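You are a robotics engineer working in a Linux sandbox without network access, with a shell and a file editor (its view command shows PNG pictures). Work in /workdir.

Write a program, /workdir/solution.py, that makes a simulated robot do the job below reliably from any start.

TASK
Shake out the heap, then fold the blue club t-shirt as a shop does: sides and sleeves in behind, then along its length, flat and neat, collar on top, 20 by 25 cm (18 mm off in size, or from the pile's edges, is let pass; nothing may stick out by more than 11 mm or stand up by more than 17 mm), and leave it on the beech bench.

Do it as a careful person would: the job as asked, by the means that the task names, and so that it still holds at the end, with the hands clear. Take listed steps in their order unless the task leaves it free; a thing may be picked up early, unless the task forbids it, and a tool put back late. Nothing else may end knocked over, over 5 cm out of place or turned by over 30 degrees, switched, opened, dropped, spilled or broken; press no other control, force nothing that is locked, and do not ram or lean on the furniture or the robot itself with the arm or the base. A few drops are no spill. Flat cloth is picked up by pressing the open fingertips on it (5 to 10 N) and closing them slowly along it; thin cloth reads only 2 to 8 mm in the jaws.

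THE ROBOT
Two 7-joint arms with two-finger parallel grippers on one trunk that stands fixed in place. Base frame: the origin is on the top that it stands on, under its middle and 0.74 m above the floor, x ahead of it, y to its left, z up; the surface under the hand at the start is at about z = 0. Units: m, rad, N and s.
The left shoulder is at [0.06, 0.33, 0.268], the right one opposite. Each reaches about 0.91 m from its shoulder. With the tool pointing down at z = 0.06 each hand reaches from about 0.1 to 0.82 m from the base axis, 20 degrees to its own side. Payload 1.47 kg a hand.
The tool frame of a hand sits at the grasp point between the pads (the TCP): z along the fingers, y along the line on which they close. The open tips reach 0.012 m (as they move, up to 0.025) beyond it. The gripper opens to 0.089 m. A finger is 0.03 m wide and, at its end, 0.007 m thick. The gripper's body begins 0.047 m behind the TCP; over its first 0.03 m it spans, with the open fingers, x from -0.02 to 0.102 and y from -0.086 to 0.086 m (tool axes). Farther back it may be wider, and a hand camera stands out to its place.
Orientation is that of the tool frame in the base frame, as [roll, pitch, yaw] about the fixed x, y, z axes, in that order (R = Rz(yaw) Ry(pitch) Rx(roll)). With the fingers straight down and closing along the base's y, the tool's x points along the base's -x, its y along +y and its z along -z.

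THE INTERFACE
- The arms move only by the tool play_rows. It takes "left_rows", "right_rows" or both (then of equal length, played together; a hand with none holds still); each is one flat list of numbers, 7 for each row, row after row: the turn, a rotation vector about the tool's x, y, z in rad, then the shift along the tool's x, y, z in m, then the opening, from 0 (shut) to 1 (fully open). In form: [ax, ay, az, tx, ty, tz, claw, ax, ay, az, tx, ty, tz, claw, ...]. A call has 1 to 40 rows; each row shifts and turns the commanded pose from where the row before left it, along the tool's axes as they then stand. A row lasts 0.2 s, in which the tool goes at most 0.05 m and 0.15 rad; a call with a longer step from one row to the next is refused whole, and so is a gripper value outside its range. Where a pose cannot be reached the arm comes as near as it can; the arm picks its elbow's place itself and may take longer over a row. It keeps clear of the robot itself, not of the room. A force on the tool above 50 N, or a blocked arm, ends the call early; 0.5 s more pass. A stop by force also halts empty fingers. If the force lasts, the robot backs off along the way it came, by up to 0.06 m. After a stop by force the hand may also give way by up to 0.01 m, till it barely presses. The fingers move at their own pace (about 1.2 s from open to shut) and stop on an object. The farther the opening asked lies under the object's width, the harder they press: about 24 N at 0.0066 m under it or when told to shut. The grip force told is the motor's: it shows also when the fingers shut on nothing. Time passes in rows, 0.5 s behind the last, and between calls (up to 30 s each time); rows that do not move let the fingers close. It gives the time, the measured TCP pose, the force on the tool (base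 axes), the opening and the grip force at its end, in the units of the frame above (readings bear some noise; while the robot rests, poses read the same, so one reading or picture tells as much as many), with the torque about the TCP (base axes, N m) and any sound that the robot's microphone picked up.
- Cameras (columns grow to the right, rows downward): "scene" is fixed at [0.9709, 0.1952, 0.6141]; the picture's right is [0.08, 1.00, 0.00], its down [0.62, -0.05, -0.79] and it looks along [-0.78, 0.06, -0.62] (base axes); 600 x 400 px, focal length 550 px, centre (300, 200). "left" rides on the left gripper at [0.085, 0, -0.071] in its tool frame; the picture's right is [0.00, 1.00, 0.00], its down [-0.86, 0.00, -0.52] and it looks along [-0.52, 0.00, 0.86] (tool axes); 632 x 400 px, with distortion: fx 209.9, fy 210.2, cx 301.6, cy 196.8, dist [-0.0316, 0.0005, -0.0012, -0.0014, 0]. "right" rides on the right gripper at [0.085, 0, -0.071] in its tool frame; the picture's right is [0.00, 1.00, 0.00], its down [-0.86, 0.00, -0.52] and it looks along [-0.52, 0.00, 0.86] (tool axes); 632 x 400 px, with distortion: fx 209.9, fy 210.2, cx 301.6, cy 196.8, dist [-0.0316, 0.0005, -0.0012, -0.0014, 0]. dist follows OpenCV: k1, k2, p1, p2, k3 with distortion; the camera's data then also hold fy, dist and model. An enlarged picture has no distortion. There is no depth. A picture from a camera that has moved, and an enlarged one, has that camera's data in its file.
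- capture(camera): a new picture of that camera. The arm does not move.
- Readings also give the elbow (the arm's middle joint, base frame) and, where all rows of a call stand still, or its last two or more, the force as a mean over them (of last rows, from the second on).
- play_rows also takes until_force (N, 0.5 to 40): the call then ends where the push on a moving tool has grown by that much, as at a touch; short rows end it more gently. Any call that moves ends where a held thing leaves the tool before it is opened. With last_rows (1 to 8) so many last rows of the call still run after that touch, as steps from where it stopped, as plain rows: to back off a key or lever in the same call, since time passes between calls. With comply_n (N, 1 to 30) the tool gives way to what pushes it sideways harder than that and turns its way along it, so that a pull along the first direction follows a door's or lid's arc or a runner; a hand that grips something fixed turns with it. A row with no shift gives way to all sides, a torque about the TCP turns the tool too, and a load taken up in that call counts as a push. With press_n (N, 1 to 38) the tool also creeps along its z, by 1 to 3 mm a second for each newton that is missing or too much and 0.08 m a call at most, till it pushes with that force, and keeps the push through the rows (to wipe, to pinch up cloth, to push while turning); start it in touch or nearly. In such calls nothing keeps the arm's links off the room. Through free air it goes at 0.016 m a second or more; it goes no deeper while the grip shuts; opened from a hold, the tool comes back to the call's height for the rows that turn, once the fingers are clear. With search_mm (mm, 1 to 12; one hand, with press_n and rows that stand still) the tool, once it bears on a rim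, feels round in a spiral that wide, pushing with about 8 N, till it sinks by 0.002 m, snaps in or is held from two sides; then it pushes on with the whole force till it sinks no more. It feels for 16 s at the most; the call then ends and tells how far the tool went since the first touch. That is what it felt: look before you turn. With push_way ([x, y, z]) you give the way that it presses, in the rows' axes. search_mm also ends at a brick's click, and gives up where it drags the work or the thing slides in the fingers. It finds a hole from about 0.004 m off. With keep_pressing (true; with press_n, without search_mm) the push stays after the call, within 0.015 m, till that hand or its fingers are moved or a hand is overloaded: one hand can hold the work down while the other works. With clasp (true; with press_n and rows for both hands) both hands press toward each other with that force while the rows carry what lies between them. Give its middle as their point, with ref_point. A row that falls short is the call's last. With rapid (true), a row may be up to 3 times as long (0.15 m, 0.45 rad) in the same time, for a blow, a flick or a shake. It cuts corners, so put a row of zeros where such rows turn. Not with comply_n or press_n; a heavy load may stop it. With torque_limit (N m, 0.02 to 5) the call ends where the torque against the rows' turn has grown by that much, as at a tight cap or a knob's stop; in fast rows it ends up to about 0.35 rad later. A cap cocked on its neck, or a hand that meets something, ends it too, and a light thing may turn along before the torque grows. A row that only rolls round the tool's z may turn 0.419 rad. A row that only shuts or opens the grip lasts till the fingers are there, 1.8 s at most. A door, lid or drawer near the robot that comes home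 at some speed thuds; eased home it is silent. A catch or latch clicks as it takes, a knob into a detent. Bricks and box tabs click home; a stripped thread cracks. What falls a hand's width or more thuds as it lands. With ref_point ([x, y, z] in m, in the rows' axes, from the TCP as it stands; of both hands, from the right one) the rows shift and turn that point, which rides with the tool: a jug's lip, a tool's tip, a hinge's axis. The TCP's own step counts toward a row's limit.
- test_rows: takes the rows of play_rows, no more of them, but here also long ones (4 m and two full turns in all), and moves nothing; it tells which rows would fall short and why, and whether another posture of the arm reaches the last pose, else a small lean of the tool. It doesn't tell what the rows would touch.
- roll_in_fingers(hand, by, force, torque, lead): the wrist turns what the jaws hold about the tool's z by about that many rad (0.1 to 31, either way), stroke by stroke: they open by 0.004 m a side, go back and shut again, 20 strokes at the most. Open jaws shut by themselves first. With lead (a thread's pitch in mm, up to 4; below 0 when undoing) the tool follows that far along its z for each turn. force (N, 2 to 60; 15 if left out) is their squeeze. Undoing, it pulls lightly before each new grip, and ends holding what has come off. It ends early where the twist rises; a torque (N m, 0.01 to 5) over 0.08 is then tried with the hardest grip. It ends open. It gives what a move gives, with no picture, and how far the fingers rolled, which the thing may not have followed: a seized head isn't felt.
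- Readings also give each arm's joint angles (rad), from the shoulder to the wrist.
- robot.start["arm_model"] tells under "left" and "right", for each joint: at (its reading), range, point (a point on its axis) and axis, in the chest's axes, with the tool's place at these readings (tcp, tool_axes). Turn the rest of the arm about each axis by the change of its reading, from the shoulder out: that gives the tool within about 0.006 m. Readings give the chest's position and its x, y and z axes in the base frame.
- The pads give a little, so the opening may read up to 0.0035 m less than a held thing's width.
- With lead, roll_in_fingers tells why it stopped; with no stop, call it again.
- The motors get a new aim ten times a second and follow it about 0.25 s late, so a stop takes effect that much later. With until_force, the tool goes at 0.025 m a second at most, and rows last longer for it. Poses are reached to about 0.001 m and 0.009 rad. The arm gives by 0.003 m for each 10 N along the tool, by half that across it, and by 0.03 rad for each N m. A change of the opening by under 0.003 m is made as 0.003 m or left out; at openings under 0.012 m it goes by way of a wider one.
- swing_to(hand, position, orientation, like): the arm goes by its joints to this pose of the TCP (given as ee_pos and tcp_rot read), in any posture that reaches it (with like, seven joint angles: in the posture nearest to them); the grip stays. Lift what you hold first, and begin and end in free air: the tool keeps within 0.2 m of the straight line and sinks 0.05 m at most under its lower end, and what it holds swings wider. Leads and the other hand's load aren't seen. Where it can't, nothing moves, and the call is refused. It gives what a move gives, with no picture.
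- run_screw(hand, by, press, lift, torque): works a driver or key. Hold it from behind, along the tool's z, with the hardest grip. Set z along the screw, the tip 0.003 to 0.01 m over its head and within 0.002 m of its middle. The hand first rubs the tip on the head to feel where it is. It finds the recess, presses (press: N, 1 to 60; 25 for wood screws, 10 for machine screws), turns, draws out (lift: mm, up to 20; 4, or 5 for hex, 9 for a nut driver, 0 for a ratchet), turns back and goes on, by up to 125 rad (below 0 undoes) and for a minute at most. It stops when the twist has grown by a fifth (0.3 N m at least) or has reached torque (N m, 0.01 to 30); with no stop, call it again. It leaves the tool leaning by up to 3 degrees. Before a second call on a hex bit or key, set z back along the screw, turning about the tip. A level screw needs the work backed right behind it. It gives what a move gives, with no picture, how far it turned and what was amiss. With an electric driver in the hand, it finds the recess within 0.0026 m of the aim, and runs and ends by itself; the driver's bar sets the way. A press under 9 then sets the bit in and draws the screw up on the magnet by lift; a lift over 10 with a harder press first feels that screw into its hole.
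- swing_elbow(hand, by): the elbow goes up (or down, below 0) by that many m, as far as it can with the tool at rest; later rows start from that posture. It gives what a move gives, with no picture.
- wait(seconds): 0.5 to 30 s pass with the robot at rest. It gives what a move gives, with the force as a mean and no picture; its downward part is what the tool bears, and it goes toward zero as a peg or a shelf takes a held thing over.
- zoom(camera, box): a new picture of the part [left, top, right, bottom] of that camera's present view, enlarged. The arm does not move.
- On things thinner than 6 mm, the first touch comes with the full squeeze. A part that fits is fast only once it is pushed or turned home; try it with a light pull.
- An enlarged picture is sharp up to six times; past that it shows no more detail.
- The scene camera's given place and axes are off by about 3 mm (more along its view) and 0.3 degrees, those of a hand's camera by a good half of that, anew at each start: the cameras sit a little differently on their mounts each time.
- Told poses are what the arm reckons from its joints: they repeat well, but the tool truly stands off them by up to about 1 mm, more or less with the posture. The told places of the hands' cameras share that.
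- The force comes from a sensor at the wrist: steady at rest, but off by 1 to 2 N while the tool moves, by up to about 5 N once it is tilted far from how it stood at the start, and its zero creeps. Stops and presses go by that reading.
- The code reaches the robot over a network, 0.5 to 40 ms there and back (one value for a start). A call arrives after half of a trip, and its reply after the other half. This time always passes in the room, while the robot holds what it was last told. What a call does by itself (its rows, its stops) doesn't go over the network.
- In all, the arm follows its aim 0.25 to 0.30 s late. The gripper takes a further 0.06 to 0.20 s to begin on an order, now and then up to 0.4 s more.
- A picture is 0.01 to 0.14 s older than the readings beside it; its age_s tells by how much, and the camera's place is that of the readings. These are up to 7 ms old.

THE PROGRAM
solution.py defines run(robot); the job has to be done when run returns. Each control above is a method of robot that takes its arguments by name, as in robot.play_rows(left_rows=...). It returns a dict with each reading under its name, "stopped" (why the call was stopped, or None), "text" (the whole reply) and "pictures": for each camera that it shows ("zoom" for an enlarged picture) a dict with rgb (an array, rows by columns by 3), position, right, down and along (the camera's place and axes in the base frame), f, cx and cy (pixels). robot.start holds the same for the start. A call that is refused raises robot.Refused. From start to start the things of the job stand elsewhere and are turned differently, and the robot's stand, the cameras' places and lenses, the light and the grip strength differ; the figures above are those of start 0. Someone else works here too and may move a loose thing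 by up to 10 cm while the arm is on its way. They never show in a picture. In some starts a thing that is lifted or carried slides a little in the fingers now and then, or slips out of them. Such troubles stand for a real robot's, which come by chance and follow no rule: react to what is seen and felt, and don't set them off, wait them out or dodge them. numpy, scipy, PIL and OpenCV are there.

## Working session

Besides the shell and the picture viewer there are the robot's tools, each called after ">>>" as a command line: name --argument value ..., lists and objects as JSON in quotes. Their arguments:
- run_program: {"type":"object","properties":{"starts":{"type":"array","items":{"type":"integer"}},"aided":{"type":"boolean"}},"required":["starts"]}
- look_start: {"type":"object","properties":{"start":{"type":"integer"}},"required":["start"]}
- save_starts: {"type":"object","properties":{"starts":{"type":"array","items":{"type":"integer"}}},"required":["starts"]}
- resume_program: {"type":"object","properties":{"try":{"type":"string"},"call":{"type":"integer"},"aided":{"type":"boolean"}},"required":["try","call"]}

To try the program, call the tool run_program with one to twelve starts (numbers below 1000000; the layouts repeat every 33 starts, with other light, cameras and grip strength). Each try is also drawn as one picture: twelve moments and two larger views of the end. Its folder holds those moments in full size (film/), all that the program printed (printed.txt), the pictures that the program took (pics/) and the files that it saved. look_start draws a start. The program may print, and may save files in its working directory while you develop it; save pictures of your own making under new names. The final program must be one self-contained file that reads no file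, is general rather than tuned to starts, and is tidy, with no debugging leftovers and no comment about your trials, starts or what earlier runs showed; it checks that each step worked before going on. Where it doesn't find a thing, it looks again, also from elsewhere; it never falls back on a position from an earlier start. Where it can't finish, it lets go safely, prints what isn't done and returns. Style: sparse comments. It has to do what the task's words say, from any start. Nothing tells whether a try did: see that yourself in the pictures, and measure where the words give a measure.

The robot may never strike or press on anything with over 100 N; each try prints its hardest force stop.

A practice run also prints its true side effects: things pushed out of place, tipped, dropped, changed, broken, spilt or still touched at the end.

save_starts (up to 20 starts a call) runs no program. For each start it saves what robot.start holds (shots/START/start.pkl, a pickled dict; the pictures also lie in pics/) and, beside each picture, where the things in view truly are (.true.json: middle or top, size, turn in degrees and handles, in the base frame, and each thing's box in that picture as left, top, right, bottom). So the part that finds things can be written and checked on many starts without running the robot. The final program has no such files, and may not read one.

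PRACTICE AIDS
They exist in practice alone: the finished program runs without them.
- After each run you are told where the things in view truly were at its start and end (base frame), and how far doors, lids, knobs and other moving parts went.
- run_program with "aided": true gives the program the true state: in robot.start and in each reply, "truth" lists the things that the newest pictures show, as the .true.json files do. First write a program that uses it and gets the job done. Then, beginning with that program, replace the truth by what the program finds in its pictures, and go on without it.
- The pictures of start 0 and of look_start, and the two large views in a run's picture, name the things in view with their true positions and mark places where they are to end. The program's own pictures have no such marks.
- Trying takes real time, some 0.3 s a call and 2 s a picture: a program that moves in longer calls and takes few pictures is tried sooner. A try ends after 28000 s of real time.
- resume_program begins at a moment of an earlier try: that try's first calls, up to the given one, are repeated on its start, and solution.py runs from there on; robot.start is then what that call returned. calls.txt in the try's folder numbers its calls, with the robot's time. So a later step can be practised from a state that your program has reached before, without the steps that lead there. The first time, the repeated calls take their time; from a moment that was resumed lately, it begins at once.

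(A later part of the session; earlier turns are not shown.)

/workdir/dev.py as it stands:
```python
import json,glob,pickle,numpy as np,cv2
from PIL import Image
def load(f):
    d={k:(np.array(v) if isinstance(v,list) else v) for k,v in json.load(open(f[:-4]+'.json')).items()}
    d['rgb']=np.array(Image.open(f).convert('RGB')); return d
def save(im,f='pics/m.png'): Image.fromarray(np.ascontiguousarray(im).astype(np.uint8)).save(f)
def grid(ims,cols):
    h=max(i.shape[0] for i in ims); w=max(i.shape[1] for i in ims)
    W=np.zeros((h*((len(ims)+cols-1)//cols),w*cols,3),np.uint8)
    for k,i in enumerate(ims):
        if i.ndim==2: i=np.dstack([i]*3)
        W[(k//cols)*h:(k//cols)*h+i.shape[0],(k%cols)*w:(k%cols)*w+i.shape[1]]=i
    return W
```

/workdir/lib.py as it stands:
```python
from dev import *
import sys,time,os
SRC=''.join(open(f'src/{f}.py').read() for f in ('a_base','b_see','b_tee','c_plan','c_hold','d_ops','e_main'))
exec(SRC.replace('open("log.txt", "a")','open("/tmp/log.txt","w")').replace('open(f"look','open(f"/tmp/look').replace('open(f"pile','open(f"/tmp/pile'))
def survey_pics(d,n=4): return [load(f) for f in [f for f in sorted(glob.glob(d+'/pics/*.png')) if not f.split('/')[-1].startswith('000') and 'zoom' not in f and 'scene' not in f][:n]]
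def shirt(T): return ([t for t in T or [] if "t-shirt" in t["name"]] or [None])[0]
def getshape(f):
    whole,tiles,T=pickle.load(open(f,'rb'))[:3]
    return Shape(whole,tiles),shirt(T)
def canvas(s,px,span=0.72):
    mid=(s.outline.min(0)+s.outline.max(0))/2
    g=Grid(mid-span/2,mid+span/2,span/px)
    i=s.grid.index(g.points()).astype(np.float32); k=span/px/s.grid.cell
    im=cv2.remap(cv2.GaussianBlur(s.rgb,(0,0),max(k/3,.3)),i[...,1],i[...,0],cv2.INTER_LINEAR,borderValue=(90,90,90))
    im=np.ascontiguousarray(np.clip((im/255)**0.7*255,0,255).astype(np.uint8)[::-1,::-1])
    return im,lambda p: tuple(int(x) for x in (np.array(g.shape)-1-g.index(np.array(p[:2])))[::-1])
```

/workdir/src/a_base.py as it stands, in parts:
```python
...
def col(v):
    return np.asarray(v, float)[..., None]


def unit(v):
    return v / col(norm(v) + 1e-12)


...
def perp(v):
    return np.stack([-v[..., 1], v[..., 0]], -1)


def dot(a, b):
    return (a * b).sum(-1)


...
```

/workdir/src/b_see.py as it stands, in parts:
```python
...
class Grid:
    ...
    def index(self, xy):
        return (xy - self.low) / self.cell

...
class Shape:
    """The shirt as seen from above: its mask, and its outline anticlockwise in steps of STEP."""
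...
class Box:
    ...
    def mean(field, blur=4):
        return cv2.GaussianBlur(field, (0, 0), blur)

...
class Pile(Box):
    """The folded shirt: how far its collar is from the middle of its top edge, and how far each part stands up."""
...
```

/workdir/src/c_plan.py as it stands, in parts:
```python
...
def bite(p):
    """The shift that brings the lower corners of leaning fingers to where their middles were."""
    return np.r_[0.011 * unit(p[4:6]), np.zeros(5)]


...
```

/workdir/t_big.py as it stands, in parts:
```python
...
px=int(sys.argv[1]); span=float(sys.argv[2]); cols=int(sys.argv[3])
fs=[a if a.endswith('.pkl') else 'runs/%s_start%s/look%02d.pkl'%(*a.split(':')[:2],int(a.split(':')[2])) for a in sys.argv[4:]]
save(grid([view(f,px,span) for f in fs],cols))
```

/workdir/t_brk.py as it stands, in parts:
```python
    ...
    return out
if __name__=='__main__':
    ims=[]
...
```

```bash
cd /workdir && awk -F'[][]' '$2>=3040 && $2<=3290' runs/026_start66/log.txt | cut -c1-330; awk -F'[][]' '$2>=6115 && $2<=6195' runs/026_start77/log.txt | cut -c1-400
```

```text
[3045]    play 366.4 15 {} l [0.466, -0.001, 0.197] 0.003 [-0.3, -0.3, 0.1] [0.6, 0.2, 0.0, 1.8, -0.0, 1.1, 0.7] 0.14 r [0.322, -0.013, 0.198] 0.002 [-0.5, 0.7, -0.1] [1.0, -0.3, -0.1, 2.4, -0.2, 0.9, -2.1] 0.05 
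[3049]   hem 0.002 [-0.097, 0.1]
[3051]   hem -0.002 [-0.099, 0.094]
[3113]    play 369.6 12 {} l [0.464, 0.197, 0.032] 0.003 [-0.6, -0.7, 0.2] [0.4, 0.3, -0.1, 2.2, 0.1, 0.9, 0.2] 0.18 r [0.318, 0.188, 0.032] 0.002 [-0.4, -0.2, -0.6] [1.1, 0.5, 0.0, 1.9, -0.3, 0.7, -1.8] 0.14 
[3149]    play 371.0 1 {} l [0.463, 0.203, 0.033] 0.016 [-0.4, -0.1, 0.1] [0.4, 0.3, -0.1, 2.2, 0.1, 0.9, 0.2] 0.18 r [0.319, 0.194, 0.032] 0.016 [-0.4, 0.5, -0.3] [1.1, 0.5, 0.0, 1.8, -0.3, 0.7, -1.8] 0.14 
[3172]    play 373.5 9 {} l [0.564, 0.259, 0.16] 0.016 [-0.3, -0.2, 0.5] [0.3, 0.2, -0.1, 2.0, 0.0, 1.0, 0.1] 0.16 r [0.247, 0.178, 0.16] 0.016 [-0.4, 1.0, -0.1] [1.0, 0.3, 0.2, 1.8, -0.1, 1.1, -1.9] 0.12 
[3172] DID half 373.5
[3177]    swing 376.4 r [0.408, -0.419, 0.33, -0.253, 0.005, -0.002, 0.18] [-0.2, -0.4, -0.0, 2.1, -0.0, 1.5, 0.0] 
[3181]    swing 378.7 l [0.368, 0.132, 0.509, -0.569, 0.212, -0.135, 0.18] [0.6, -0.4, 0.0, 1.6, 0.0, 1.7, -0.0] 
[3185]    play 381.4 1 {} r [0.409, -0.42, 0.33] 0.089 [-0.5, 0.1, -0.1] [-0.2, -0.4, -0.0, 2.1, -0.0, 1.5, 0.0] -0.0 l [0.367, 0.132, 0.51] 0.089 [-0.3, -0.4, 0.3] [0.6, -0.4, 0.0, 1.6, 0.0, 1.7, -0.0] 0.0 
[3188] LOOK 9 381.4 left area 0.048 [{}, {'top_z': 0.041, 'own_corners': [[0.379, 0.235, 0.016], [0.437, 0.242, 0.021], [0.443, 0.116, 0.011], [0.336, 0.083, 0.01]], 'lies_open': 0.26, 'neck': [0.395, 0.215, 0.014]}, {'centre': [0.297, -0.239, 0.043]}]
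[3190]   tub check 0.49000037 0.49000037 [0.002, 0.002]
[3195]    swing 384.8 l [0.283, 0.613, 0.33, 0.901, 0.002, 0.001, 1.0] [-0.9, -0.4, -0.0, 2.1, -0.0, 1.5, 0.0] 
[3200]    swing 387.2 r [0.419, 0.051, 0.3, 0.93, 0.176, 0.239, 1.0] [0.6, -0.1, 0.2, 2.0, 0.1, 1.0, -0.2] 
[3205]    play 389.2 3 {} r [0.322, 0.124, 0.3] 0.089 [-0.8, 0.3, -0.2] [0.7, -0.1, 0.4, 2.0, 0.0, 1.0, 0.1] 0.06 
[3207] INSPECT 1 389.2 right [(0.041, [0.225, 0.191], [[0.508, 0.026, 0.005], [0.485, 0.25, 0.002], [0.295, 0.229, 0.013], [0.312, 0.002, 0.02]], [[0.379, 0.235, 0.016], [0.437, 0.242, 0.021], [0.443, 0.116, 0.011], [0.336, 0.083, 0.01]], [0.395, 0.215, 0.014])]
[3208] PILE size [0.197, 0.236] proud [0.003, 0.003, 0.002, 0.004] filled 0.993 collar [-0.008, -0.006] height 0.031 0.011
[3214]    swing 393.7 r [0.284, -0.611, 0.331, -0.897, 0.004, 0.001, 1.0] [-0.9, -0.4, -0.0, 2.1, -0.0, 1.5, 0.0] 
[3220]    swing 396.3 l [0.368, 0.134, 0.16, -1.489, -0.002, 0.003, 1.0] [0.7, -0.3, -0.1, 2.5, -0.0, 1.0, -0.9] 
[3222]    play 397.7 1 {} l [0.369, 0.134, 0.16] 0.045 [-0.1, -0.4, 0.2] [0.7, -0.3, -0.1, 2.5, -0.0, 1.0, -0.9] 0.04 
[3222]    test refused rows must be a list of 7 to 280 entries
[3228]    swing 401.8 l [0.369, 0.135, 0.16, 1.656, 0.002, -0.002, 0.5] [0.1, -0.3, 0.4, 2.5, 0.2, 1.0, 2.1] 
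[3228]    test refused rows must be a list of 7 to 280 entries
[3233]    swing 405.0 l [0.284, 0.612, 0.33, 0.906, -0.002, -0.002, 0.5] [-0.9, -0.4, -0.0, 2.1, -0.0, 1.5, 0.0] 
[3238]    swing 408.6 r [0.37, 0.134, 0.16, 1.657, 0.0, 0.001, 1.0] [1.0, 0.3, 0.0, 1.7, -0.0, 1.1, -0.7] 
[3239]    play 410.1 1 {} l [0.284, 0.612, 0.33] 0.089 [-0.5, -0.3, 0.2] [-0.9, -0.4, -0.0, 2.1, -0.0, 1.5, 0.0] 0.02 r [0.37, 0.134, 0.16] 0.044 [-0.5, 0.7, -0.1] [1.0, 0.3, 0.0, 1.7, -0.0, 1.1, -0.7] 0.14 
[3240]    test refused rows must be a list of 7 to 280 entries
[3246]    swing 414.4 r [0.369, 0.134, 0.16, -1.485, 0.001, 0.0, 0.5] [1.1, 0.3, -0.1, 1.7, 0.0, 1.1, 2.4] 
[3246]    test refused rows must be a list of 7 to 280 entries
[3251]    swing 418.0 r [0.284, -0.613, 0.33, -0.904, 0.0, 0.003, 0.5] [-0.9, -0.4, -0.0, 2.1, -0.0, 1.5, 0.0] 
[3255]    swing 420.5 l [0.368, 0.135, 0.16, 0.082, -0.004, 0.003, 1.0] [0.5, -0.3, 0.1, 2.5, 0.0, 1.0, 0.6] 
[3257]    play 422.0 1 {} r [0.284, -0.613, 0.33] 0.089 [-0.5, 0.0, -0.7] [-0.9, -0.4, -0.0, 2.1, -0.0, 1.5, 0.0] 0.02 l [0.369, 0.135, 0.16] 0.045 [-0.5, -0.4, 0.0] [0.5, -0.3, 0.1, 2.5, 0.0, 1.0, 0.6] 0.03 
[3257]    test refused rows must be a list of 7 to 280 entries
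[3263]    swing 426.2 l [0.369, 0.135, 0.16, -3.052, 0.002, -0.003, 0.5] [0.9, -0.3, -0.3, 2.5, -0.1, 1.0, -2.4] 
[3263]    test refused rows must be a list of 7 to 280 entries
[3271]    swing 429.7 l [0.284, 0.612, 0.33, 0.902, 0.004, 0.003, 0.5] [-0.9, -0.4, -0.0, 2.1, -0.0, 1.5, 0.0] 
[3277]    swing 432.7 r [0.369, 0.134, 0.161, 0.082, -0.0, 0.002, 1.0] [1.0, 0.3, -0.0, 1.7, 0.0, 1.1, 0.9] 
[3279]    play 434.0 1 {} l [0.284, 0.612, 0.33] 0.088 [-0.3, -0.3, 0.0] [-0.9, -0.4, -0.0, 2.1, -0.0, 1.5, 0.0] 0.02 r [0.369, 0.134, 0.161] 0.044 [-0.1, -0.1, -0.4] [1.0, 0.3, -0.0, 1.7, 0.0, 1.1, 0.9] 0.14 
[3279]    test refused rows must be a list of 7 to 280 entries
[3283]    swing 438.3 r [0.369, 0.134, 0.16, 3.227, -0.002, -0.001, 0.5] [0.9, 0.3, 0.1, 1.7, -0.0, 1.1, -2.2] 
[3283]    test refused rows must be a list of 7 to 280 entries
[3284] BAD 0.966
[3289]    swing 442.4 r [0.41, -0.419, 0.33, -0.248, 0.003, 0.003, 0.5] [-0.2, -0.4, -0.0, 2.1, -0.0, 1.5, 0.0] 
[6117]    play 750.6 3 {} l [0.344, -0.078, 0.3] 0.088 [0.1, -0.2, 0.6] [0.5, -0.2, 0.4, 2.1, 0.1, 1.0, 0.1] 0.03 
[6118] INSPECT 1 750.6 left [(0.044, [0.229, 0.195], [[0.297, -0.155, 0.008], [0.525, -0.176, 0.016], [0.548, 0.018, 0.012], [0.318, 0.041, 0.007]], [[0.299, -0.083, 0.009], [0.312, -0.014, 0.02], [0.46, -0.087, 0.005], [0.456, -0.058, 0.022]], [0.332, -0.059, 0.01])]
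[6120] PILE size [0.197, 0.238] proud [0.005, 0.001, 0.003, 0.005] filled 0.991 collar [-0.001, -0.004] height 0.03 0.014
[6124]    swing 753.9 l [0.343, -0.025, 0.159, -0.123, 0.004, 0.001, 1.0] [0.8, -0.0, 0.1, 2.2, -0.0, 1.0, 0.8] 
[6126]    play 755.4 1 {} l [0.343, -0.025, 0.16] 0.045 [0.2, -0.1, 0.8] [0.8, -0.0, 0.1, 2.2, -0.0, 1.0, 0.8] 0.09 
[6126]    test refused rows must be a list of 7 to 280 entries
[6131]    swing 759.8 l [0.343, -0.025, 0.16, -3.264, -0.0, -0.0, 0.5] [0.7, -0.0, 0.1, 2.2, 0.0, 1.0, -2.4] 
[6131]    test refused rows must be a list of 7 to 280 entries
[6138]    swing 763.3 l [0.283, 0.613, 0.329, 0.902, 0.0, -0.003, 0.5] [-0.9, -0.4, -0.0, 2.1, -0.0, 1.5, 0.0] 
[6142]    swing 765.9 r [0.342, -0.025, 0.16, -0.126, 0.005, -0.004, 1.0] [0.8, -0.1, 0.1, 2.3, 0.0, 1.0, 0.9] 
[6144]    play 767.5 1 {} l [0.284, 0.612, 0.329] 0.089 [0.3, -0.1, 0.9] [-0.9, -0.4, -0.0, 2.1, -0.0, 1.5, 0.0] 0.02 r [0.343, -0.025, 0.16] 0.045 [0.0, 0.7, 1.0] [0.8, -0.1, 0.1, 2.3, 0.0, 1.0, 0.9] 0.07 
[6144]    test refused rows must be a list of 7 to 280 entries
[6151]    swing 771.8 r [0.343, -0.025, 0.16, 3.021, -0.0, -0.001, 0.5] [0.9, -0.1, -0.1, 2.3, -0.0, 1.0, -2.2] 
[6151]    test refused rows must be a list of 7 to 280 entries
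[6157]    swing 775.2 r [0.284, -0.612, 0.33, -0.901, 0.001, 0.001, 0.5] [-0.9, -0.4, -0.0, 2.1, -0.0, 1.5, 0.0] 
[6164]    swing 778.8 l [0.343, -0.025, 0.16, -1.688, 0.004, 0.002, 1.0] [0.8, -0.0, 0.1, 2.2, -0.0, 1.0, -0.8] 
[6166]    play 780.4 1 {} r [0.284, -0.612, 0.33] 0.089 [0.1, 0.7, 0.8] [-0.9, -0.4, -0.0, 2.1, -0.0, 1.5, 0.0] 0.02 l [0.344, -0.025, 0.16] 0.044 [0.1, -0.1, 0.7] [0.8, -0.0, 0.1, 2.2, -0.0, 1.0, -0.8] 0.09 
[6166]    test refused rows must be a list of 7 to 280 entries
[6171]    swing 784.7 l [0.343, -0.025, 0.16, 1.452, 0.0, -0.002, 0.5] [0.7, -0.0, 0.2, 2.2, 0.0, 1.0, 2.3] 
[6171]    test refused rows must be a list of 7 to 280 entries
[6176]    swing 789.0 l [0.285, 0.612, 0.33, 0.902, 0.002, -0.002, 0.5] [-0.9, -0.4, -0.0, 2.1, -0.0, 1.5, 0.0] 
[6180]    swing 791.7 r [0.342, -0.025, 0.16, 1.454, -0.004, 0.0, 1.0] [0.9, -0.1, -0.0, 2.3, -0.0, 1.0, -0.6] 
[6182]    play 793.3 1 {} l [0.284, 0.612, 0.33] 0.089 [0.1, -0.1, 0.7] [-0.9, -0.4, -0.0, 2.1, -0.0, 1.5, 0.0] 0.02 r [0.343, -0.025, 0.16] 0.044 [0.2, 0.7, 1.2] [0.8, -0.1, -0.0, 2.3, 0.0, 1.0, -0.6] 0.07 
[6182]    test refused rows must be a list of 7 to 280 entries
[6189]    swing 797.6 r [0.342, -0.025, 0.16, -1.691, 0.001, -0.002, 0.5] [0.5, -0.1, 0.3, 2.3, 0.1, 1.0, 2.5] 
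[6189]    test refused rows must be a list of 7 to 280 entries
[6191] GOOD 0.824
```

```bash
cd /workdir && python t_pile.py 026:66:1 026:75:1 026:78:1 026:78:2 026:78:3 026:87:1 026:87:2 026:67:1 026:67:2 026:77:1 026:68:1 026:69:1 026:69:2 026:76:1 026:85:1 026:85:2 > /dev/null; cat > t_neck.py <<'EOF'
from lib import *
for f in sorted(glob.glob('runs/%s_*/pile*.pkl'%sys.argv[1])):
    whole,pair,up,T=pickle.load(open(f,'rb')); t=shirt(T); s=Shape(whole,pair,.012); b=Pile(s,up)
    A=np.array([b.right,b.up]).T; o=lambda p:((np.array(p)[...,:2]-b.middle)@A)
    c=o(t['corners']); n=o(t['neck']); h=o(t['own_corners'][:2]); top=c[c[:,1]>0,1]; bot=c[c[:,1]<0,1]
    print(f[5:].replace('start','').replace('.pkl',''),'size',b.size.round(3),'true top',(top-b.size[1]/2).round(3),'bot',(bot+b.size[1]/2).round(3),'sides',(np.sort(c[:,0])-np.array([-1,-1,1,1])*b.size[0]/2).round(3),'neck',(n-[0,b.size[1]/2]).round(3),'hem',(h[:,1]-b.size[1]/2).round(3),'collar',b.collar.round(3),'z',t['top_z'])
EOF
python t_neck.py 026
```

```text
026_66/pile01 size [0.197 0.236] true top [0.005 0.   ] bot [0.016 0.008] sides [ 0.     0.002 -0.004 -0.   ] neck [ 0.002 -0.022] hem [-0.001  0.001] collar [-0.008 -0.006] z 0.041
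026_67/pile01 size [0.228 0.234] true top [-0.008 -0.003] bot [0.005 0.001] sides [ 0.025  0.038 -0.001  0.001] neck [ 0.017 -0.019] hem [-0.009 -0.015] collar [0.022 0.003] z 0.054
026_67/pile02 size [0.204 0.239] true top [-0.002 -0.002] bot [0.006 0.009] sides [ 0.003  0.003 -0.001 -0.   ] neck [ 0.007 -0.021] hem [-0.006 -0.003] collar [ 0.004 -0.003] z 0.047
026_68/pile01 size [0.204 0.24 ] true top [ 0.001 -0.008] bot [0.006 0.   ] sides [-0.002  0.006 -0.007 -0.004] neck [ 0.016 -0.029] hem [0.002 0.002] collar [ 0.006 -0.015] z 0.041
026_69/pile01 size [0.203 0.239] true top [ 0.002 -0.002] bot [0.008 0.007] sides [-0.005 -0.003 -0.012 -0.005] neck [ 0.016 -0.032] hem [-0.001 -0.008] collar [ 0.003 -0.018] z 0.066
026_69/pile02 size [0.209 0.239] true top [ 0.001 -0.001] bot [0.006 0.004] sides [-0.001  0.003 -0.01  -0.008] neck [ 0.004 -0.026] hem [-0.001 -0.009] collar [-0.004 -0.021] z 0.054
026_75/pile01 size [0.203 0.231] true top [-0.004  0.005] bot [0.01  0.009] sides [0.003 0.006 0.    0.001] neck [ 0.008 -0.019] hem [-0.001  0.001] collar [ 0.012 -0.001] z 0.048
026_76/pile01 size [0.197 0.239] true top [ 0.002 -0.001] bot [0.013 0.01 ] sides [-0.003  0.005 -0.003 -0.002] neck [ 0.027 -0.021] hem [ 0.002 -0.   ] collar [ 0.006 -0.014] z 0.054
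026_77/pile01 size [0.197 0.238] true top [-0.003 -0.   ] bot [0.006 0.007] sides [-0.001  0.006 -0.001  0.004] neck [-0.    -0.026] hem [ 0.003 -0.001] collar [-0.001 -0.004] z 0.044
026_78/pile01 size [0.2   0.233] true top [0.003 0.005] bot [0.018 0.005] sides [-0.001  0.003  0.001  0.003] neck [ 0.017 -0.019] hem [ 0.003 -0.004] collar [ 0.006 -0.006] z 0.046
026_78/pile02 size [0.204 0.24 ] true top [-0.     0.005] bot [0.006 0.013] sides [ 0.002  0.013 -0.006  0.007] neck [-0.007 -0.023] hem [ 0.004 -0.004] collar [ 0.008 -0.023] z 0.064
026_78/pile03 size [0.196 0.233] true top [0.004 0.004] bot [0.011 0.012] sides [0.006 0.012 0.001 0.005] neck [-0.017 -0.013] hem [-0.004  0.001] collar [ 0.011 -0.011] z 0.08
026_85/pile01 size [0.204 0.231] true top [0.004 0.001] bot [0.01  0.004] sides [-0.009  0.    -0.007 -0.006] neck [ 0.001 -0.017] hem [ 0.008 -0.01 ] collar [-0.003 -0.005] z 0.046
026_85/pile02 size [0.207 0.234] true top [0.003 0.   ] bot [0.01  0.013] sides [-0.008 -0.003 -0.012 -0.007] neck [ 0.002 -0.009] hem [-0.001 -0.005] collar [-0.009 -0.01 ] z 0.048
026_87/pile01 size [0.209 0.236] true top [-0.002  0.001] bot [0.012 0.011] sides [0.013 0.018 0.002 0.003] neck [-0.004 -0.022] hem [-0.002 -0.004] collar [ 0.02  -0.001] z 0.057
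026_87/pile02 size [0.202 0.238] true top [-0.003 -0.002] bot [0.014 0.004] sides [0.004 0.006 0.002 0.003] neck [-0.013 -0.031] hem [-0.008 -0.   ] collar [ 0.018 -0.011] z 0.053
```

View /workdir/pics/m.png

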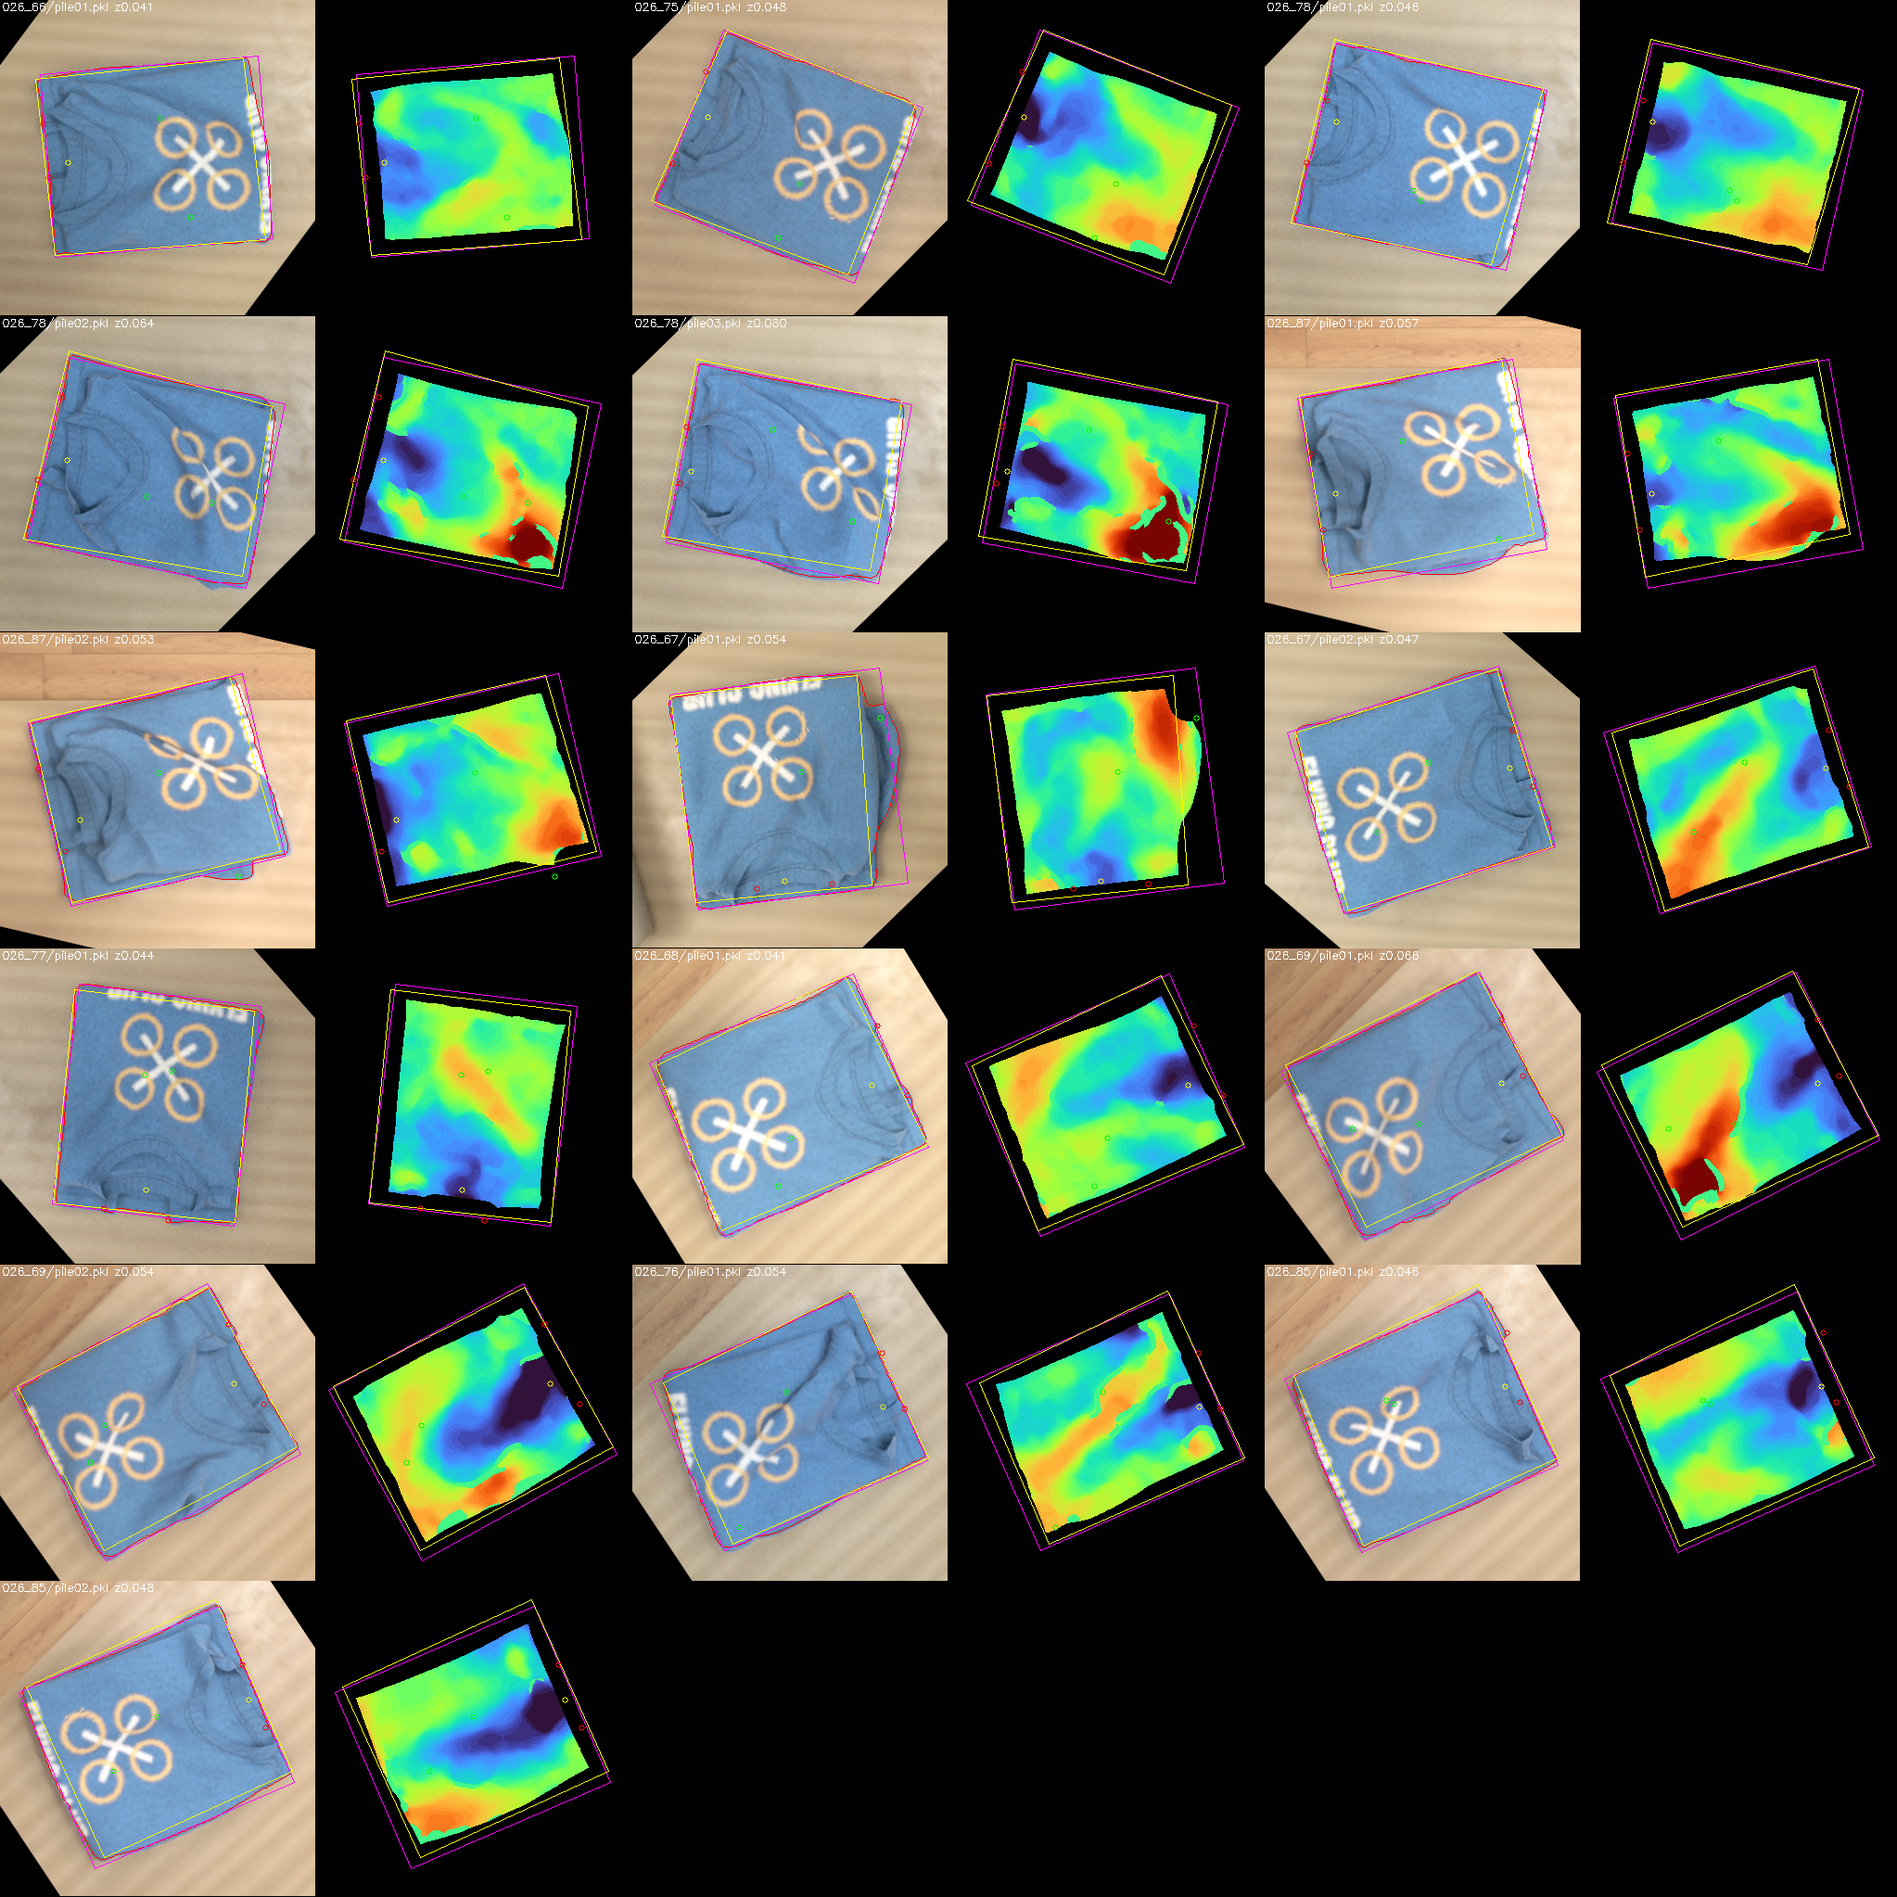

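```bash
cd /workdir && cat > t_half.py <<'EOF'
import re,glob,sys,numpy as np
N=r'-?\d+\.?\d*(?:e-?\d+)?'
def hands(l):
    return {m[0]:dict(xyz=eval(m[1]),gap=float(m[2]),F=eval(m[3]),q=eval(m[4])) for m in re.findall(r' ([lr]) (\[[^\]]*\]) (\S+) (\[[^\]]*\]) (\[[^\]]*\])',l)}
for f in sorted(glob.glob('runs/%s_*/log.txt'%sys.argv[1])):
    L=open(f).read().split('\n'); kind=sys.argv[2]
    for i,l in enumerate(L):
        if 'try '+kind in l:
            seg=[]
            for m in L[i+1:]:
                if ' try ' in m: break
                seg.append(m)
                if 'DID' in m or 'TROUBLE' in m: break
            P=[k for k,m in enumerate(seg) if 'press_n' in m]
            if not P: continue
            ps=[np.array(eval(x)) for x in re.findall(r'\[[^\]]*\]',l)[1:]]
            H=hands(seg[P[0]]); after=[hands(m) for m in seg[P[0]+1:] if 'play' in m][:2]
            s=f[5:-8].replace('start','')+' '+l.split()[0]+' pull '+l.split()[4][:4]
            for h,p in zip('lr',(ps[0],ps[2])):
                s+=' | %s lean %.2f yaw %5.2f z %.4f gap %.3f Fz %4.1f'%(h,np.hypot(*p[4:6]),p[3],H[h]['xyz'][2],H[h]['gap'],H[h]['F'][2])+' '+'/'.join('%.0f'%(a[h]['gap']*1e3) for a in after if h in a)
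            print(s,'|',' '.join(seg[-1].split()[1:5]))
EOF
python t_half.py 026 half
```

```text
026_66 [2911] pull 0.1 | l lean 0.00 yaw  0.02 z 0.0040 gap 0.003 Fz  5.7 3/3 | r lean 0.20 yaw -3.12 z 0.0050 gap 0.002 Fz  7.4 2/2 | DID half 373.5
026_67 [1886] pull 0 | l lean 0.00 yaw  1.68 z 0.0030 gap 0.004 Fz  6.1 4/4 | r lean 0.00 yaw -1.46 z 0.0060 gap 0.004 Fz  5.5 2/2 | DID half 275.9
026_67 [5287] pull 0.1 | l lean 0.20 yaw  0.31 z 0.0050 gap 0.006 Fz  9.3 5/5 | r lean 0.00 yaw -2.83 z 0.0040 gap 0.004 Fz  6.9 3/3 | DID half 713.5
026_68 [3420] pull 0.1 | l lean 0.00 yaw  0.40 z 0.0040 gap 0.002 Fz  8.4 0 | r lean 0.00 yaw -2.74 z 0.0040 gap 0.002 Fz  5.1 2 | TROUBLE stopped in row
026_68 [3543] pull 0.1 | l lean 0.00 yaw  0.42 z 0.0040 gap 0.002 Fz  8.7 2/2 | r lean 0.00 yaw -2.72 z 0.0040 gap 0.004 Fz  6.2 3/3 | DID half 472.2
026_68 [6618] pull 0.1 | l lean 0.00 yaw  0.54 z 0.0040 gap 0.002 Fz  7.8 0 | r lean 0.00 yaw -2.60 z 0.0040 gap 0.004 Fz  6.0 2 | TROUBLE the fingers are
026_69 [2777] pull 0.1 | l lean 0.00 yaw  0.41 z 0.0040 gap 0.000 Fz  5.7  | r lean 0.00 yaw -2.73 z 0.0040 gap 0.003 Fz  5.2  | TROUBLE the fingers are
026_69 [2888] pull 0.1 | l lean 0.00 yaw  0.42 z 0.0040 gap 0.000 Fz  6.5  | r lean 0.00 yaw -2.72 z 0.0040 gap 0.003 Fz  5.2  | TROUBLE the fingers are
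026_69 [2983] pull 0.1 | l lean 0.00 yaw  0.42 z 0.0040 gap 0.000 Fz  7.1  | r lean 0.00 yaw -2.73 z 0.0040 gap 0.003 Fz  5.2  | TROUBLE the fingers are
026_69 [5068] pull 0.05 | l lean 0.00 yaw  0.52 z 0.0050 gap 0.002 Fz  8.6 2/2 | r lean 0.00 yaw -2.62 z 0.0040 gap 0.002 Fz  5.4 2/2 | DID half 731.5
026_69 [6672] pull 0.05 | l lean 0.00 yaw  0.52 z 0.0040 gap 0.004 Fz  9.6 2/2 | r lean 0.00 yaw -2.62 z 0.0040 gap 0.003 Fz  5.3 2/2 | DID half 981.5
026_70 [2182] pull 0 | l lean 0.00 yaw  1.66 z 0.0040 gap 0.005 Fz  5.8 3 | r lean 0.00 yaw -1.49 z 0.0030 gap 0.001 Fz  5.9 0 | TROUBLE the fingers are
026_73 [3215] pull 0 | l lean 0.00 yaw  1.66 z 0.0040 gap 0.004 Fz  6.0  | r lean 0.00 yaw -1.48 z 0.0020 gap 0.000 Fz  6.0  | TROUBLE the fingers are
026_73 [3314] pull 0 | l lean 0.00 yaw  1.66 z 0.0040 gap 0.004 Fz  5.8  | r lean 0.00 yaw -1.48 z 0.0020 gap 0.000 Fz  4.7  | TROUBLE the fingers are
026_73 [4674] pull 0 | l lean 0.00 yaw  1.57 z 0.0040 gap 0.004 Fz  5.6 4 | r lean 0.00 yaw -1.57 z 0.0030 gap 0.001 Fz  7.7 0 | TROUBLE the fingers are
026_73 [6810] pull 0 | l lean 0.00 yaw  1.53 z 0.0030 gap 0.003 Fz  5.5  | r lean 0.00 yaw -1.61 z 0.0030 gap 0.000 Fz  5.3  | TROUBLE the fingers are
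026_73 [6881] pull 0 | l lean 0.00 yaw  1.53 z 0.0030 gap 0.002 Fz  6.9  | r lean 0.00 yaw -1.61 z 0.0030 gap 0.000 Fz  6.1  | TROUBLE the fingers are
026_73 [6952] pull 0 | l lean 0.00 yaw  1.53 z 0.0040 gap 0.004 Fz  5.4  | r lean 0.00 yaw -1.61 z 0.0030 gap 0.000 Fz  5.1  | TROUBLE the fingers are
026_75 [2851] pull 0.1 | l lean 0.20 yaw  2.75 z 0.0070 gap 0.003 Fz  5.3 3/3 | r lean 0.00 yaw -0.40 z 0.0040 gap 0.005 Fz  6.9 4/4 | DID half 414.5
026_75 [5476] pull 0.1 | l lean 0.00 yaw  2.71 z 0.0040 gap 0.000 Fz  6.3  | r lean 0.00 yaw -0.43 z 0.0040 gap 0.004 Fz  7.9  | TROUBLE the fingers are
026_75 [5600] pull 0.1 | l lean 0.00 yaw  2.71 z 0.0050 gap 0.002 Fz  6.1 0 | r lean 0.00 yaw -0.44 z 0.0040 gap 0.005 Fz  7.9 4 | TROUBLE the fingers are
026_76 [3197] pull 0.1 | l lean 0.00 yaw  0.42 z 0.0040 gap 0.001 Fz  7.2 0 | r lean 0.00 yaw -2.72 z 0.0030 gap 0.002 Fz  6.0 2 | TROUBLE the fingers are
026_76 [6578] pull 0.1 | l lean 0.20 yaw  0.40 z 0.0050 gap 0.002 Fz  8.3 2/2 | r lean 0.00 yaw -2.74 z 0.0030 gap 0.004 Fz  5.6 3/3 | DID half 899.4
026_77 [5871] pull 0 | l lean 0.00 yaw  1.47 z 0.0040 gap 0.004 Fz  5.9 3/4 | r lean 0.00 yaw -1.68 z 0.0040 gap 0.005 Fz  5.7 4/4 | DID half 736.2
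026_78 [1938] pull 0.1 | l lean 0.20 yaw  2.91 z 0.0060 gap 0.002 Fz  6.2 2/2 | r lean 0.00 yaw -0.23 z 0.0040 gap 0.004 Fz  6.6 4/4 | DID half 309.1
026_78 [3972] pull 0.1 | l lean 0.20 yaw  2.92 z 0.0060 gap 0.002 Fz  4.5 2/2 | r lean 0.00 yaw -0.22 z 0.0030 gap 0.006 Fz  8.7 4/4 | DID half 577.3
026_78 [6242] pull 0.1 | l lean 0.20 yaw  2.93 z 0.0050 gap 0.002 Fz  4.8 2/2 | r lean 0.00 yaw -0.21 z 0.0030 gap 0.004 Fz  7.8 4/4 | DID half 924.4
026_85 [3582] pull 0.1 | l lean 0.00 yaw  0.41 z 0.0050 gap 0.004 Fz  7.9 4/4 | r lean 0.00 yaw -2.73 z 0.0040 gap 0.004 Fz  5.7 4/4 | DID half 551.2
026_85 [6007] pull 0.1 | l lean 0.00 yaw  0.41 z 0.0050 gap 0.004 Fz  9.0 3/3 | r lean 0.00 yaw -2.74 z 0.0040 gap 0.004 Fz  4.0 4/4 | DID half 881.4
026_87 [2487] pull 0.1 | l lean 0.00 yaw  0.12 z 0.0040 gap 0.004 Fz  5.0  | r lean 0.20 yaw -3.02 z 0.0060 gap 0.000 Fz  5.7  | TROUBLE the fingers are
026_87 [2604] pull 0.05 | l lean 0.00 yaw  0.11 z 0.0040 gap 0.004 Fz  6.1 4/4 | r lean 0.20 yaw -3.03 z 0.0060 gap 0.003 Fz  7.6 2/2 | DID half 384.8
026_87 [5614] pull 0.1 | l lean 0.00 yaw  0.13 z 0.0040 gap 0.004 Fz  6.4 3 | r lean 0.20 yaw -3.01 z 0.0050 gap 0.001 Fz  5.9 0 | TROUBLE stopped in row
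026_87 [5779] pull 0.05 | l lean 0.00 yaw  0.17 z 0.0040 gap 0.004 Fz  6.5  | r lean 0.20 yaw -2.97 z 0.0060 gap 0.000 Fz  5.9  | TROUBLE the fingers are
026_87 [5895] pull 0.05 | l lean 0.00 yaw  0.17 z 0.0040 gap 0.004 Fz  5.8 4/4 | r lean 0.20 yaw -2.97 z 0.0070 gap 0.003 Fz  6.9 2/2 | DID half 818.5
```

```bash
cd /workdir && cat > t_half2.py <<'EOF'
from lib import *
import re
def cases(run,kind='half'):
  for f in sorted(glob.glob('runs/%s_*/log.txt'%run)):
    L=open(f).read().split('\n'); look=0
    for i,l in enumerate(L):
        if ' LOOK ' in l: look=int(l.split()[2])
        if 'try '+kind in l:
            seg=[]
            for m in L[i+1:]:
                if ' try ' in m: break
                seg.append(m)
                if 'DID' in m or 'TROUBLE' in m: break
            P=[m for m in seg if 'press_n' in m]
            if not P: continue
            gaps=[float(m) for m in re.findall(r' [lr] \[[^\]]*\] (\S+) \[',P[0])]; order=re.findall(r' ([lr]) \[',P[0])
            ps=[np.array(eval(x)) for x in re.findall(r'\[[^\]]*\]',l)[1:]]
            yield f[:-8],look,ps,dict(zip(order,gaps)),'DID' in seg[-1],l.split()[0]
if __name__=='__main__':
  ims=[]
  for d,look,ps,gaps,ok,t in cases(sys.argv[1]):
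    if len(sys.argv)>2 and d.split('start')[1] not in sys.argv[2:]: continue
    s,T=getshape(d+'/look%02d.pkl'%look); mid=(ps[0][:2]+ps[2][:2])/2; up=unit(ps[0][:2]-ps[1][:2]); up=perp(unit(ps[0][:2]-ps[2][:2])); up=up*np.sign(dot(up,mid-s.middle)); right=-perp(up)
    v,u=np.indices((300,480)); xy=mid+col(.05-v*.0005)*up+col(u*.0005-.12)*right
    i=s.grid.index(xy).astype(np.float32); im=cv2.remap(s.rgb,i[...,1],i[...,0],cv2.INTER_LINEAR)
    g=im.mean(-1); m=np.median(g[150:,100:380]); im=np.ascontiguousarray(np.clip((im-im[150:,100:380].mean((0,1)))*3.5*100/m+[100,140,190],0,255).astype(np.uint8))
    P=lambda p:(int((dot(p-mid,right)+.12)/.0005),int((.05-dot(p-mid,up))/.0005))
    for h,p in (('l',ps[0]),('r',ps[2])):
        c=p[:2]-bite(p)[:2]
        for e in (1,-1): cv2.line(im,P(c+e*.015*up+.007*right),P(c+e*.015*up-.007*right),(255,0,0),1)
        cv2.putText(im,'%s%.0f'%(h,gaps[h]*1e3),np.array(P(c))+[-12,70],0,.6,(255,255,0),2)
    cv2.putText(im,d[9:].replace('start','')+t+(' ok' if ok else ' FAIL'),(150,18),0,.6,(0,0,0),2); ims.append(im)
  save(grid(ims[:24],4))
EOF
python t_half2.py 026 66 67 68 69 70 73 75 76
```

```text
(no output)
```

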